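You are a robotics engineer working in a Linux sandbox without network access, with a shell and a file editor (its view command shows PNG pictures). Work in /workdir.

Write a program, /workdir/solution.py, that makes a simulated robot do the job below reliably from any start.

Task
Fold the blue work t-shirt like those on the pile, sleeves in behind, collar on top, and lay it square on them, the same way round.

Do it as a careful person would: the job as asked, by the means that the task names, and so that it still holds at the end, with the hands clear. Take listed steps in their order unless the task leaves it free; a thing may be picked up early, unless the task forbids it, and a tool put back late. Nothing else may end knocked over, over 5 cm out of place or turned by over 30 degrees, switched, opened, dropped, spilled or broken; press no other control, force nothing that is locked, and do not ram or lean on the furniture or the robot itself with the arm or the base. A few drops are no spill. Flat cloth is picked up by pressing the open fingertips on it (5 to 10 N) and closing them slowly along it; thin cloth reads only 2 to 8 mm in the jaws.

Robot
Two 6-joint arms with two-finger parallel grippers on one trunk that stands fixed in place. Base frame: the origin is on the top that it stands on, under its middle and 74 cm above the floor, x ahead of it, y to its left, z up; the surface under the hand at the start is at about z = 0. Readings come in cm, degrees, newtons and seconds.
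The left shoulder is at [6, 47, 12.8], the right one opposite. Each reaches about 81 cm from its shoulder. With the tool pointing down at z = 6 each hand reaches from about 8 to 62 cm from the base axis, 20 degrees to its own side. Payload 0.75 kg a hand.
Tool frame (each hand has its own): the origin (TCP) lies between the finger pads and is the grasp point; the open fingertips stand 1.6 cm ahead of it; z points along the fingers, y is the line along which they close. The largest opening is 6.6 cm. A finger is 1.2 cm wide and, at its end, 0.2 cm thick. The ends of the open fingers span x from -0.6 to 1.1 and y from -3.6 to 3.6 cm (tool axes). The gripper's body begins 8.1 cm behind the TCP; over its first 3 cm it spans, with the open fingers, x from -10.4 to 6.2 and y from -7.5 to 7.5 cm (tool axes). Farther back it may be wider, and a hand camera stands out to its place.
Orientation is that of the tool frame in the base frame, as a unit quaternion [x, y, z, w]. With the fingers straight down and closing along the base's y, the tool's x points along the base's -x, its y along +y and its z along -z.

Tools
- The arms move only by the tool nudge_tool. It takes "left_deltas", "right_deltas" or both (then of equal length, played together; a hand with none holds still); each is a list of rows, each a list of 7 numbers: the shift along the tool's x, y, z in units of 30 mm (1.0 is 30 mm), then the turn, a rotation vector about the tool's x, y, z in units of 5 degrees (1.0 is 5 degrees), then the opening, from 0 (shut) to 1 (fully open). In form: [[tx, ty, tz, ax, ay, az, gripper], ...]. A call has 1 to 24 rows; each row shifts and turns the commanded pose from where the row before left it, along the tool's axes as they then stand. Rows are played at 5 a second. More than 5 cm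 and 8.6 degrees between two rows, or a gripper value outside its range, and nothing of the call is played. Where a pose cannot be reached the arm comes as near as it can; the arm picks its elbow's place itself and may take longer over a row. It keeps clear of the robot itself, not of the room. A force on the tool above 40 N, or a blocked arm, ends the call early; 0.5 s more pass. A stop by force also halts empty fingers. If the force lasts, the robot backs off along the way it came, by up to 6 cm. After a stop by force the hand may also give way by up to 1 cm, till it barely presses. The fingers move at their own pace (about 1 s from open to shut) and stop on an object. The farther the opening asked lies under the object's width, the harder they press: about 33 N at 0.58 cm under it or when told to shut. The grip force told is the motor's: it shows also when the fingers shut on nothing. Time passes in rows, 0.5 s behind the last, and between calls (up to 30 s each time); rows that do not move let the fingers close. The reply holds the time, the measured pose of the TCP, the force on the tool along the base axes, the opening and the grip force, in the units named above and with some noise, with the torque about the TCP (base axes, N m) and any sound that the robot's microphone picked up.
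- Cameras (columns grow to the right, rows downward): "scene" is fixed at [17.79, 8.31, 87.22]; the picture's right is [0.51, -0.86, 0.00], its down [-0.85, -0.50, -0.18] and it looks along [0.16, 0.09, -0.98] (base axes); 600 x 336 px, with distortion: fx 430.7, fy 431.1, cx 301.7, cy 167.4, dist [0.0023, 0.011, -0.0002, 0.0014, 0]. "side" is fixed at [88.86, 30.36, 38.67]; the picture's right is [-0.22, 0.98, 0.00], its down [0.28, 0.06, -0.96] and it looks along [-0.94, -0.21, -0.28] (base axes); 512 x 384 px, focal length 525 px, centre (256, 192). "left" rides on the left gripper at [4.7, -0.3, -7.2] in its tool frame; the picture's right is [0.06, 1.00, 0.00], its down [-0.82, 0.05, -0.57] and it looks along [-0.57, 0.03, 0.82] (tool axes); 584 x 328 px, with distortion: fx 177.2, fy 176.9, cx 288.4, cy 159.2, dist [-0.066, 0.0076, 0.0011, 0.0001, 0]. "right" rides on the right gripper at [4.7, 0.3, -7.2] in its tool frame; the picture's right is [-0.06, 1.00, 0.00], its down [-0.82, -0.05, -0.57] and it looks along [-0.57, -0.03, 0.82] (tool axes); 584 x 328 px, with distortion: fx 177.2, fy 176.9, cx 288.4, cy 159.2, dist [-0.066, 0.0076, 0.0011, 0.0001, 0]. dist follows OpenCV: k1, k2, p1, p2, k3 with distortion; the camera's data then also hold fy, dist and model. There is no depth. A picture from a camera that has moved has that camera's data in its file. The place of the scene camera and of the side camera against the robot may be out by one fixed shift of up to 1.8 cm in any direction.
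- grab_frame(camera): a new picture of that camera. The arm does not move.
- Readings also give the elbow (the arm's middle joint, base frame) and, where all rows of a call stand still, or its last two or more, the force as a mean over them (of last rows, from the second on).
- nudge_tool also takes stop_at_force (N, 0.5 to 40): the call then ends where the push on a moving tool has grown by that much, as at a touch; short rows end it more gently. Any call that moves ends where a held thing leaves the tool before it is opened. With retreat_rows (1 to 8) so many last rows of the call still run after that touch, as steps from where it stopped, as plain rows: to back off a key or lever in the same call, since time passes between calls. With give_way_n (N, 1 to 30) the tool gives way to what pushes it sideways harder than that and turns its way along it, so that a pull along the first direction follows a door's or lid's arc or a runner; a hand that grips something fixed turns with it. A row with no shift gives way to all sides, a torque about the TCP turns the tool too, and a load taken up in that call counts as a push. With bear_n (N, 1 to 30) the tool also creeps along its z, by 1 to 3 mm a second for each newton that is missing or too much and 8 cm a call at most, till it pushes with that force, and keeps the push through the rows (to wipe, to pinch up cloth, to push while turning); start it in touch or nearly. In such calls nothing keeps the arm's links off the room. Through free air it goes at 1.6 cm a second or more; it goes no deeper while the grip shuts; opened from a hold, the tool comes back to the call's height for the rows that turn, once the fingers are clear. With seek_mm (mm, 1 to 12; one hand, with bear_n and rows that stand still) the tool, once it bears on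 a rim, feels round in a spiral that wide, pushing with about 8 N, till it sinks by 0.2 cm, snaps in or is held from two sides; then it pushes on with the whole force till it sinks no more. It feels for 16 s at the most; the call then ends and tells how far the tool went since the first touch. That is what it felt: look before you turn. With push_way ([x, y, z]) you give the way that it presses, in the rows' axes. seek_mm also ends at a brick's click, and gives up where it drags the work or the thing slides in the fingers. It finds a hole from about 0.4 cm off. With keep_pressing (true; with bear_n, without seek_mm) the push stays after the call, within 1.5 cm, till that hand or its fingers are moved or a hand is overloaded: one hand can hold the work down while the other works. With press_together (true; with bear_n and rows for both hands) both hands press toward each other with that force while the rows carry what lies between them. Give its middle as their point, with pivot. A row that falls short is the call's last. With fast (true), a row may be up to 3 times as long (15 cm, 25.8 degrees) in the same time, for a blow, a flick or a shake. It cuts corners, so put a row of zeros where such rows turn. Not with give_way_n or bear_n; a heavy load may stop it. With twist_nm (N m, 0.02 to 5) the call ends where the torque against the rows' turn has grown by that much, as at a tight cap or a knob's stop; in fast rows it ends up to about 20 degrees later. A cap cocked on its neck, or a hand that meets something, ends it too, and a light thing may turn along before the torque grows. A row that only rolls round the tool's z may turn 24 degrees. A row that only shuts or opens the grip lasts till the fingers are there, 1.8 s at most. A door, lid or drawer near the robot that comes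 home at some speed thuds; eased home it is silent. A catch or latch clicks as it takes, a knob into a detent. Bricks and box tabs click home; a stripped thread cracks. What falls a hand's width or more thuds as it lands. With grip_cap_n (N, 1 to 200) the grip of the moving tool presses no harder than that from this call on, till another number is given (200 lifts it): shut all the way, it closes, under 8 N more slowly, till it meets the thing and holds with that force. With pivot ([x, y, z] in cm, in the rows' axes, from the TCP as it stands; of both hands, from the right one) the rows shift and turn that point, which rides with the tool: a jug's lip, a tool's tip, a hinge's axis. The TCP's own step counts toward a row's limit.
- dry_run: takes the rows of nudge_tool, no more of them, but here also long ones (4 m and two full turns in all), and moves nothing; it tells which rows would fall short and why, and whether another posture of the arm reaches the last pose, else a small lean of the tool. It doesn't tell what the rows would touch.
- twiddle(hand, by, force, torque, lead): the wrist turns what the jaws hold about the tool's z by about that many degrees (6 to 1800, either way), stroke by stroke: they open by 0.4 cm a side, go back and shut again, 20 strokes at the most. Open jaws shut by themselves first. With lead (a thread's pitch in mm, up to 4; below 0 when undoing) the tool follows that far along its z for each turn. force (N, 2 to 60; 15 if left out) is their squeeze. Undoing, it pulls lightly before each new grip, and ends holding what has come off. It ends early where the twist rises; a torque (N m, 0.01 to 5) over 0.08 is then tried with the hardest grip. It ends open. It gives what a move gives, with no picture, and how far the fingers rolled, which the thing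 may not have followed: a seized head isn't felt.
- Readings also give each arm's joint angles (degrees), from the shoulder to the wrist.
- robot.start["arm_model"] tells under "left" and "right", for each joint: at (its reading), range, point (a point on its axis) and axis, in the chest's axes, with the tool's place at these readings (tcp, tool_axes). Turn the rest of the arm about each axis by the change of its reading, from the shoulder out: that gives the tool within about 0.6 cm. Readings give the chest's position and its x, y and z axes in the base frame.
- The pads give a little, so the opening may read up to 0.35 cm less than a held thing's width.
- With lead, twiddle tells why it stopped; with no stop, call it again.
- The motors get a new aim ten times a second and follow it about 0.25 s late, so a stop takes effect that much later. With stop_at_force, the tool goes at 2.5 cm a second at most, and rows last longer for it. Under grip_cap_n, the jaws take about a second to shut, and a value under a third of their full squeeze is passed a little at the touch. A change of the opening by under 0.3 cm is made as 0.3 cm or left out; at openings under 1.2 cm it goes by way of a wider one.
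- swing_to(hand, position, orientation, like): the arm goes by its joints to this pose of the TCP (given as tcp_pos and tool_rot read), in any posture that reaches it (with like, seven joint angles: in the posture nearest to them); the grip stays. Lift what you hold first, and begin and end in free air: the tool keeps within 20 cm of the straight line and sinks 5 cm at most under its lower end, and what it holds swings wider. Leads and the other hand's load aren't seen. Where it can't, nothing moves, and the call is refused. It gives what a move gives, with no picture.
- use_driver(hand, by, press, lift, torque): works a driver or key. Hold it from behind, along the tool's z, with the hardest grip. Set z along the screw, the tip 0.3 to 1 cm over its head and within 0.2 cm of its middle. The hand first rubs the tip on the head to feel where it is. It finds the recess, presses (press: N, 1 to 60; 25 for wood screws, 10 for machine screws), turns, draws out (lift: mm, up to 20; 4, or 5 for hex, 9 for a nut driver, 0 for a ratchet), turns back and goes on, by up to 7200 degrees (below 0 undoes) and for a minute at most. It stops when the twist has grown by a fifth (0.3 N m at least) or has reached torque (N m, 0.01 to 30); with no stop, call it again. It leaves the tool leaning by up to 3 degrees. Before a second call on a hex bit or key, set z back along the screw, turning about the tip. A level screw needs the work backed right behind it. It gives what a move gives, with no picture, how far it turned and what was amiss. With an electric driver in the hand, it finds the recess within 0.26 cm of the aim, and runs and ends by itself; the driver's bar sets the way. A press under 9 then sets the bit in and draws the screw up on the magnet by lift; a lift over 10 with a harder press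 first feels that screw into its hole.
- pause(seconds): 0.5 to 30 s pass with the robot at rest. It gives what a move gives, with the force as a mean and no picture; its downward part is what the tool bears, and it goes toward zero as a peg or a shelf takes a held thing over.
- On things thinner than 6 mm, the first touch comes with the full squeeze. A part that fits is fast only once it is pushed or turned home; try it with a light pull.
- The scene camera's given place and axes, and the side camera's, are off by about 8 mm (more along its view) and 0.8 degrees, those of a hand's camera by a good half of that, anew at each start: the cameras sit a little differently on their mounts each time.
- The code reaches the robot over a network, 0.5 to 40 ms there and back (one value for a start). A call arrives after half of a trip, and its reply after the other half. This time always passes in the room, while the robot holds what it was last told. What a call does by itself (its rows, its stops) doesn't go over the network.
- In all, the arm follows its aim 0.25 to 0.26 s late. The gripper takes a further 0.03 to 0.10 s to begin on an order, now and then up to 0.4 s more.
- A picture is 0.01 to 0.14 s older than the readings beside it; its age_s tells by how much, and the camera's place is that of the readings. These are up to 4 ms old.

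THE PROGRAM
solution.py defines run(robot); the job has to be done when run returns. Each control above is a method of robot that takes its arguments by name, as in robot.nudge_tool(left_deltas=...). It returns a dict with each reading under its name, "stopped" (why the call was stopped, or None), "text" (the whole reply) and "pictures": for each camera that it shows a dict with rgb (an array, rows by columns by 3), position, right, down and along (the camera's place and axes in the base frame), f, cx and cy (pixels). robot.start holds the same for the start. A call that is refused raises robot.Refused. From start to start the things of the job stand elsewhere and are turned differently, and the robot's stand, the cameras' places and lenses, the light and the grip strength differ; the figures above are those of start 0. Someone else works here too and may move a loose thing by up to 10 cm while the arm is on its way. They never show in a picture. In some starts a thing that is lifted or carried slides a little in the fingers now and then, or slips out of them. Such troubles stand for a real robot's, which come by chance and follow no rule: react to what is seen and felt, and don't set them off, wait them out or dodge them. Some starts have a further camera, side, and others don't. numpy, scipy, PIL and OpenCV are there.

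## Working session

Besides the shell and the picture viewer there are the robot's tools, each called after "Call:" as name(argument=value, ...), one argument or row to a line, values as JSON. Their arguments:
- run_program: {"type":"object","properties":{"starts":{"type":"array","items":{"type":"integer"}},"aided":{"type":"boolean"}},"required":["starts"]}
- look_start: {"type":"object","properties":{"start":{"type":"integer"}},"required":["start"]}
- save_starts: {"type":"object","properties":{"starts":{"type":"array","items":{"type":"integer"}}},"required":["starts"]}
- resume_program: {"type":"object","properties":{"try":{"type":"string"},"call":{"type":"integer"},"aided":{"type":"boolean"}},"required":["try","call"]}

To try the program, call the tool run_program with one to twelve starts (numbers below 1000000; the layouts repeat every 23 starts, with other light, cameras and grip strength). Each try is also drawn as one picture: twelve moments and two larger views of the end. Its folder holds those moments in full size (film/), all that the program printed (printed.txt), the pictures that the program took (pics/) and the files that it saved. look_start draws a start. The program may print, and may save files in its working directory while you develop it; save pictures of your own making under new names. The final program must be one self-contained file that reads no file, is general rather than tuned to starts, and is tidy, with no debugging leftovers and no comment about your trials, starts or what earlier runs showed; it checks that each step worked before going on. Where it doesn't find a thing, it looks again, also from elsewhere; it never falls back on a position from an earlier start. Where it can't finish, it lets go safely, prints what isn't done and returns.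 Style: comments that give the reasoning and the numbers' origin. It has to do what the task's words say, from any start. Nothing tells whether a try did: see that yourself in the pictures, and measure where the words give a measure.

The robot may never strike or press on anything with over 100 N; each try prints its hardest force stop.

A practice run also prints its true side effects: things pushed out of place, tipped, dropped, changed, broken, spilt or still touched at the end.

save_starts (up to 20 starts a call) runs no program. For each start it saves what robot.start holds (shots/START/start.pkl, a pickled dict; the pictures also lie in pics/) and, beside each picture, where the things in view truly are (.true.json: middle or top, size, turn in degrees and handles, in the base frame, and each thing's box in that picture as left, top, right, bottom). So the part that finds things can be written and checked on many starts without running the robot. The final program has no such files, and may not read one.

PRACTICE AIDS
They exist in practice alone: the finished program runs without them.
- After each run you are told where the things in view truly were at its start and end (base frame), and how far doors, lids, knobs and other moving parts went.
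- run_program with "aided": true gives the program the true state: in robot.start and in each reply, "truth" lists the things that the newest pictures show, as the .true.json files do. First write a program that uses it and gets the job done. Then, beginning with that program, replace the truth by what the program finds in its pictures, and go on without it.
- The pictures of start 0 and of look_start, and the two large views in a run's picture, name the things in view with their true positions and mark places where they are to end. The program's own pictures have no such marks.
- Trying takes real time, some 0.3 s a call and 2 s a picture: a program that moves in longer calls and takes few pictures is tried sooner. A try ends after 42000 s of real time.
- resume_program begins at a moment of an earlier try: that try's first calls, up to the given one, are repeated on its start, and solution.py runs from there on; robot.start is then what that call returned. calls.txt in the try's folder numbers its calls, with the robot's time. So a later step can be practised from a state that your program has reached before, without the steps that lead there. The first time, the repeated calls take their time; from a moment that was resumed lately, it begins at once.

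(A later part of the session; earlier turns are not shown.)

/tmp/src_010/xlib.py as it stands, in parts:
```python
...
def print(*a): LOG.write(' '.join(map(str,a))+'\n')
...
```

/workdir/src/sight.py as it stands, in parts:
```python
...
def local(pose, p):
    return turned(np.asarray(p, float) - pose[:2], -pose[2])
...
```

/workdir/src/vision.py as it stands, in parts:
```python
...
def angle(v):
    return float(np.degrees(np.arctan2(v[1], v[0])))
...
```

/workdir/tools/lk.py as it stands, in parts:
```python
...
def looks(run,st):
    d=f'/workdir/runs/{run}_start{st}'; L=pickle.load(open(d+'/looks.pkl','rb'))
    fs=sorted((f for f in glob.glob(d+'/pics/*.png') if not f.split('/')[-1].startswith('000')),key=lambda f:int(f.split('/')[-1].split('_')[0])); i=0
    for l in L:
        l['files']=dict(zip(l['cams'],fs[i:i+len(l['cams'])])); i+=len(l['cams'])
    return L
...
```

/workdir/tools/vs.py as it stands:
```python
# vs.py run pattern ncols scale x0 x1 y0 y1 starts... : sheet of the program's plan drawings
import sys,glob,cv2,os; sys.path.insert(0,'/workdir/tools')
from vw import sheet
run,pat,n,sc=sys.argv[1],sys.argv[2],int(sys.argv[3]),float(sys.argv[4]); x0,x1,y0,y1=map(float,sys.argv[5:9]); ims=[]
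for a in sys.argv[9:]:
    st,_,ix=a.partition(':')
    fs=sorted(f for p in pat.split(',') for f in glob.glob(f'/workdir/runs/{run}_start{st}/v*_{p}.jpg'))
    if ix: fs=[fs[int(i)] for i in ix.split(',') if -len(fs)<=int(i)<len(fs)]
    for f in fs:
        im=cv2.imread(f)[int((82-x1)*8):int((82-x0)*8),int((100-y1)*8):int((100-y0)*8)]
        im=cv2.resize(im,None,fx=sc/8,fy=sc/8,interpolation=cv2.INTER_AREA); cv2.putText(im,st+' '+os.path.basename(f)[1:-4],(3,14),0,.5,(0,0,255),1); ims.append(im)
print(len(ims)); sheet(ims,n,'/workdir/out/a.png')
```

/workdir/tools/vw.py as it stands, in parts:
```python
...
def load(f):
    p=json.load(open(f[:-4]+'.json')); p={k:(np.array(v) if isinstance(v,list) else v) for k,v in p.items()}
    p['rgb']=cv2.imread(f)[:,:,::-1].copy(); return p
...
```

View /workdir/out/a.png

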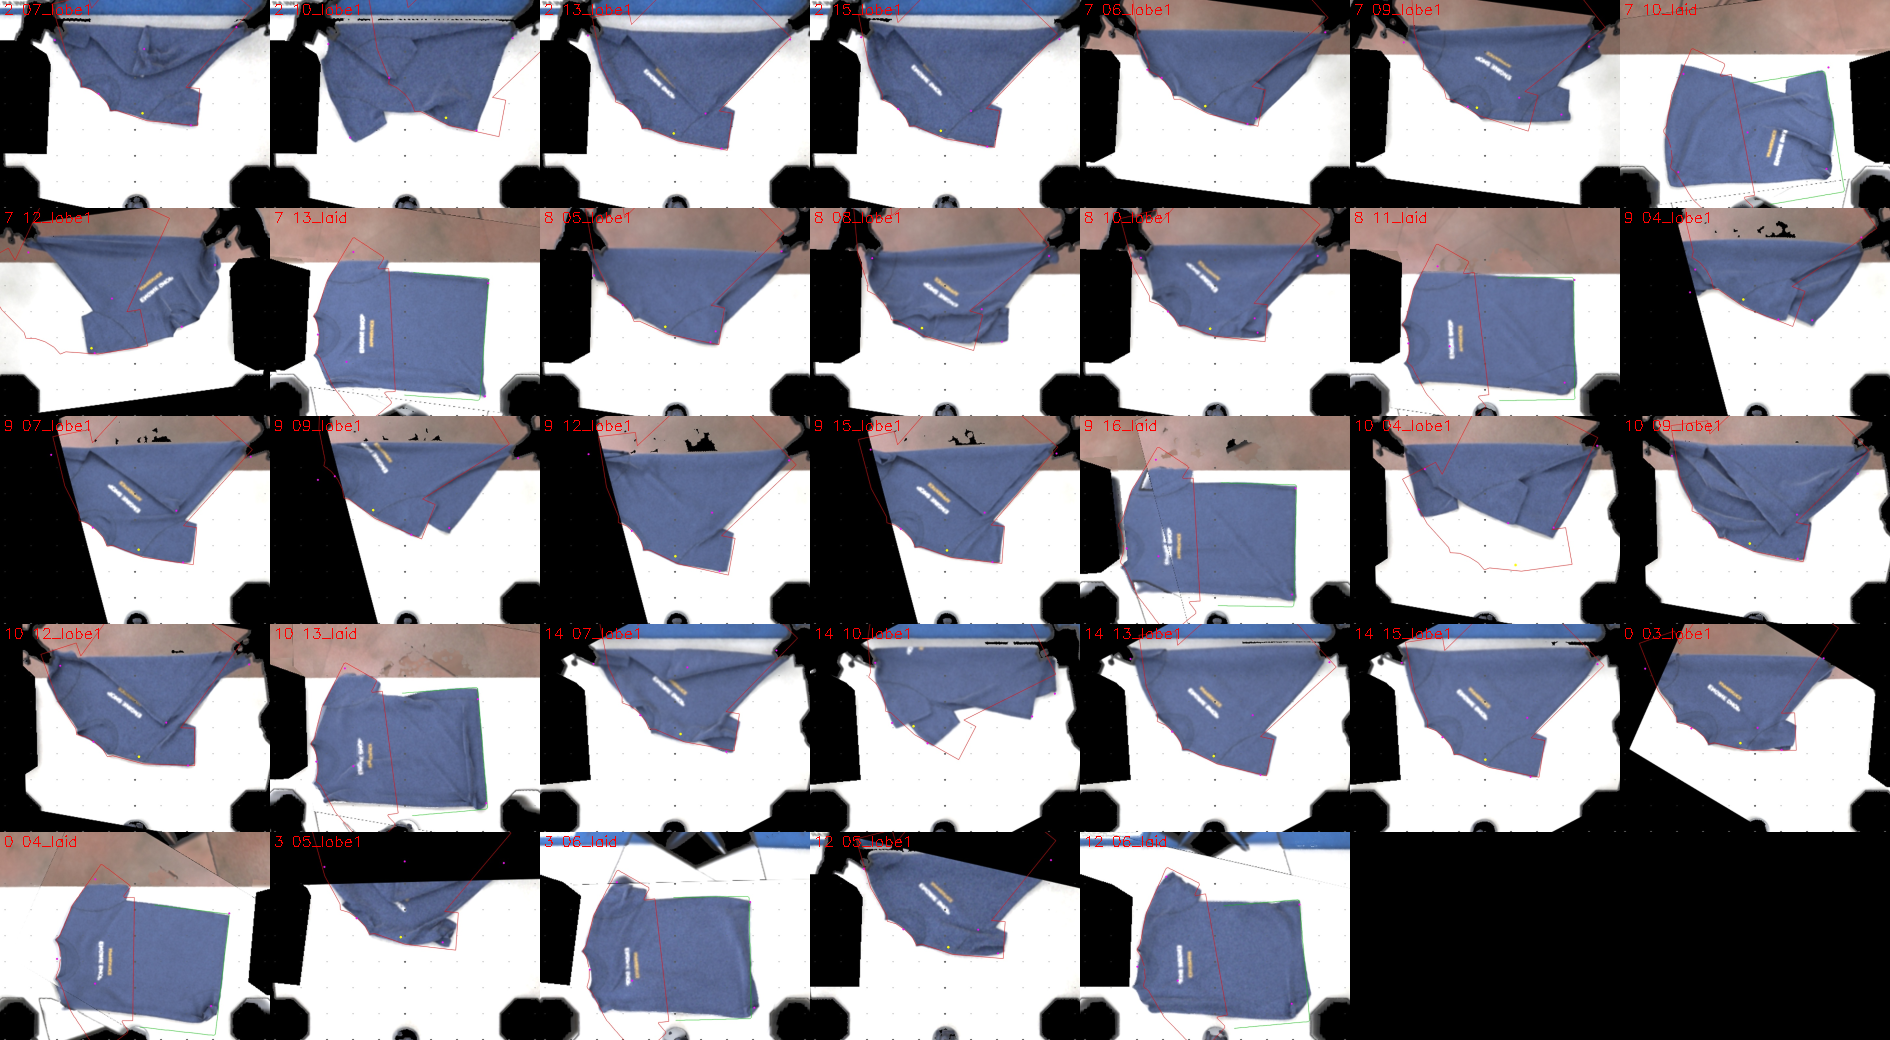

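```bash
cd /workdir && cat > tools/hg.py <<'E'
# hg.py run tag starts: true corners relative to the rod between the hands (along, across, down)
import sys,pickle,numpy as np,re
sys.path.insert(0,'/workdir/src')
from sight import local,wrap,angle
for st in sys.argv[3:]:
    L=pickle.load(open(f'/workdir/runs/{sys.argv[1]}_start{st}/looks.pkl','rb'))
    for i,l in enumerate(L):
        if l['tag']==sys.argv[2] and 'tee' in l['truth']:
            te=l['truth']['tee']; m=np.array([1,l['side']]); p,n=l['pose']['P'],l['pose']['N']
            d=p[:2]-n[:2]; d=d*np.sign(d[0]) if sys.argv[2]=='hang' else d
            pose=np.r_[(p[:2]+n[:2])/2,angle(d)]
            f=lambda q:np.round([*local(pose,np.array(q)[:2]*m),p[2]-q[2]],1).tolist()
            print(st,'span',round(np.linalg.norm(d),1),'neck',f(te['neck']),'own',[f(q) for q in te['own_corners']],'mid',f(te['centre']))
E
python3 tools/hg.py 022 hang 0 3 7 8 9 10 12; echo; python3 tools/hg.py 022 above 0 3 7 8 9 10 12; echo;  python3 tools/hg.py 022 reverse 0 3 7 8 9 10 12; for s in 0 7 12; do grep -A4 " tuck " runs/022_start$s/log.txt | cut -c1-190; done
```

```text
0 span 40.3 neck [5.5, 0.2, 35.6] own [[-17.9, -4.2, 27.0], [19.0, -5.4, 28.6], [22.6, -0.0, 22.7], [-23.3, -0.5, 26.7]] mid [1.8, 0.9, 16.3]
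3 span 41.1 neck [-0.3, 2.2, 37.5] own [[20.4, -3.9, 31.0], [-21.2, -6.5, 32.2], [-16.0, -1.6, 25.3], [24.2, 2.7, 25.4]] mid [0.3, 0.6, 18.5]
7 span 42.7 neck [0.6, -0.9, 36.3] own [[-20.2, -4.3, 32.1], [23.4, 0.5, 27.3], [25.7, 2.9, 25.3], [-23.9, -4.2, 26.2]] mid [1.1, 0.1, 17.3]
8 span 39.9 neck [0.2, 0.2, 34.7] own [[-20.3, -3.2, 32.1], [24.0, -1.0, 26.6], [23.0, 4.1, 22.3], [-20.3, 1.0, 27.2]] mid [0.1, 1.4, 16.2]
9 span 40.2 neck [-0.4, -0.7, 36.9] own [[-21.9, -5.0, 28.5], [22.3, -1.9, 27.1], [24.9, 1.7, 26.0], [-16.5, -1.8, 28.0]] mid [0.2, 0.7, 17.2]
10 span 39.6 neck [1.7, 0.8, 35.9] own [[-18.9, -0.5, 28.3], [22.6, -3.0, 28.1], [25.6, 1.5, 22.9], [-16.7, -0.2, 27.5]] mid [1.9, 1.1, 16.5]
12 span 41.8 neck [2.1, 0.9, 37.0] own [[22.4, -2.9, 28.0], [-17.7, -6.5, 30.2], [-23.3, -0.2, 29.1], [24.4, 2.8, 24.5]] mid [0.6, 1.0, 17.3]

0 span 27.3 neck [18.9, -2.0, 15.9] own [[-14.2, 2.3, 22.0], [-2.8, 0.5, 41.0], [3.0, -3.1, 48.4], [8.3, 2.4, 17.1]] mid [-2.3, -0.6, 18.3]
3 span 23.9 neck [19.5, 0.5, 14.5] own [[14.4, 2.9, 38.3], [12.9, -0.2, 7.4], [9.2, -0.4, 1.0], [3.9, -8.3, 45.7]] mid [2.3, -1.3, 17.0]
7 span 25.1 neck [17.6, -0.9, 16.2] own [[13.2, 0.4, 5.2], [7.0, 1.4, 39.5], [3.5, -4.2, 48.1], [6.0, 1.0, 16.3]] mid [0.3, -0.8, 17.4]
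8 span 22.8 neck [18.8, -3.3, 16.0] own [[13.0, -1.4, 7.3], [8.6, -0.3, 40.6], [0.6, -4.1, 48.0], [4.9, 1.1, 17.2]] mid [0.4, -0.7, 17.7]
9 span 24.9 neck [15.1, 3.3, 15.6] own [[-9.7, 3.4, 18.5], [-7.7, -0.1, 41.9], [3.5, -5.1, 48.1], [3.4, 2.0, 16.3]] mid [-2.4, -1.0, 18.0]
10 span 24.3 neck [18.6, -1.1, 15.0] own [[-1.6, 2.0, 18.1], [-8.2, 3.3, 42.9], [2.7, -6.2, 48.6], [1.8, 1.3, 16.3]] mid [-2.8, -1.5, 18.4]
12 span 26.1 neck [19.5, -1.2, 14.4] own [[6.9, 2.7, 38.2], [8.9, -1.1, 10.2], [4.8, 1.6, 19.5], [4.3, -5.1, 47.3]] mid [0.1, -1.2, 17.6]

0 span 27.3 neck [20.7, -0.8, 15.2] own [[-14.6, 2.1, 22.7], [-0.8, 14.3, 29.2], [3.2, 18.9, 30.7], [8.7, 4.2, 17.6]] mid [-2.0, 2.4, 17.1]
3 span 23.9 neck [21.8, -0.7, 13.4] own [[15.7, 14.2, 29.5], [14.3, 1.2, 7.4], [10.0, -0.0, 1.5], [6.2, 13.7, 30.9]] mid [3.3, 1.9, 15.6]
7 span 25.1 neck [20.3, 1.1, 15.1] own [[14.8, 0.8, 4.6], [8.2, 12.5, 29.3], [3.7, 17.8, 30.9], [7.4, 1.4, 17.3]] mid [1.2, 2.1, 16.2]
8 span 22.8 neck [19.9, 1.3, 14.7] own [[14.2, 1.2, 6.5], [8.8, 13.8, 28.7], [1.2, 16.9, 30.9], [6.4, 3.0, 17.6]] mid [0.7, 2.4, 16.1]
9 span 24.9 neck [18.9, 3.9, 15.1] own [[-11.1, 3.9, 19.8], [-6.3, 11.7, 29.8], [3.4, 17.3, 30.9], [4.9, 1.6, 17.6]] mid [-2.1, 1.5, 17.1]
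10 span 24.3 neck [20.2, -0.2, 14.3] own [[-2.4, 2.3, 19.3], [-8.3, 16.1, 30.8], [2.7, 16.9, 30.9], [2.6, 2.4, 17.2]] mid [-2.2, 1.7, 16.8]
12 span 26.1 neck [20.8, -1.1, 14.3] own [[7.5, 10.5, 27.7], [9.4, 0.4, 10.6], [6.6, 3.4, 19.9], [2.9, 16.1, 30.9]] mid [0.3, 1.6, 16.7]
  # 4 tuck {} area 2739 dots [[11.0, -3.1], [50.6, -7.8]]
t=82.9 w=1727 n=19 P[11.0, -3.1, 1.0, -6.7] t0 e[0.1, -0.5, 1.1] F[-0.0, -4.0, 13.0] o0.48 N[50.6, -7.8, 1.1, 173.3] t6 e[0.6, -0.1, 0.7] F[-13.0, -12.0, 6.0] o0.4
t=88.4 w=1855 n=28 P[26.1, 7.2, 45.0, -27.3] t34 e[-0.1, 0.1, -0.0] F[-3.0, 7.0, -7.0] o0.38 N[61.9, -11.2, 45.0, 152.7] t79 e[-0.0, -0.4, -0.2] F[-18.0, -11.0, -12.0] o0.4
t=89.7 w=1879 n=28 P[26.1, 7.2, 45.0, -27.3] t34 e[-0.1, 0.0, -0.0] F[-6.0, 12.0, -16.0] o0.38 N[61.9, -11.2, 45.0, 152.7] t79 e[-0.0, -0.4, -0.2] F[-16.0, -9.0, -11.0] o0.4
  # truth {'centre': [46.0, -2.0, 28.7], 'own_corners': [[26.2, 2.5, 18.0], [58.4, -15.5, 16.4], [64.1, -12.4, 22.3], [23.1, 8.2, 18.3]], 'neck': [49.0, -4.4, 9.4], 'lies_open': 0.11, 'top_z
  # 13 tuck {} area 2909 dots [[11.2, -0.4], [53.4, -3.6]]
t=210.9 w=3946 n=18 P[11.2, -0.4, 1.0, -4.3] t0 e[0.3, -0.2, 0.9] F[-1.0, 10.0, 18.0] o0.32 N[53.4, -3.6, 1.1, -4.3] t28 e[0.1, 0.1, 0.7] F[-14.0, -16.0, 5.0] o0.36
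t=215.4 w=4006 n=20 P[25.0, 7.8, 45.0, -27.3] t32 e[-0.2, -0.7, -1.1] F[8.0, -16.0, 15.0] o0.28 N[63.0, -11.8, 45.0, -27.3] t80 e[0.1, -0.1, -0.5] F[-10.0, -6.0, -5.0] o0.36
  # truth {'centre': [45.0, -2.4, 27.7], 'own_corners': [[24.1, 3.4, 12.9], [65.0, -12.3, 17.7], [68.2, -11.2, 19.7], [20.8, 5.2, 18.8]], 'neck': [44.1, -3.1, 8.7], 'lies_open': 0.13, 'top_z
  # slabs 1 []
  # 6 tuck {} area 2890 dots [[10.2, -7.4], [51.5, -3.9]]
t=102.8 w=1622 n=19 P[10.2, -7.4, 1.0, 4.9] t0 e[0.4, -0.4, 0.8] F[1.0, -8.0, 15.0] o0.39 N[51.5, -3.9, 1.1, 4.9] t18 e[0.5, 0.2, 1.0] F[4.0, 3.0, 11.0] o0.47
t=107.8 w=1728 n=22 P[25.4, 7.6, 45.0, -27.3] t33 e[0.3, -0.8, -1.2] F[7.0, -14.0, 10.0] o0.35 N[62.6, -11.6, 45.0, -27.3] t79 e[-0.1, 0.4, -0.6] F[-17.0, -10.0, -10.0] o0.43
  # truth {'centre': [45.0, 1.4, 27.7], 'own_corners': [[62.6, 14.9, 17.0], [25.3, -0.3, 14.8], [23.2, -8.5, 15.9], [67.0, 10.7, 20.5]], 'neck': [46.3, 2.2, 8.0], 'lies_open': 0.11, 'top_z':
  # slabs -1 []
```

```bash
cd /workdir && python3 tools/vs.py 022 ready,done 7 4.4 5 62 -48 52 0:0,1 3:0,1 7:0,1 8:0,1 9:0,1 10:0,1 12:0,1 && python3 tools/vs.py 022 doubled 4 6 0 72 -55 12 0:0 3:0 7:0 8:0 9:0 10:0 12:0 && cp out/a.png out/b.png && python3 tools/vs.py 022 done 4 9 14 60 -4 50 0:0 3:0 7:0 8:0 9:0 10:0 12:0
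```

```text
14
7
7
```

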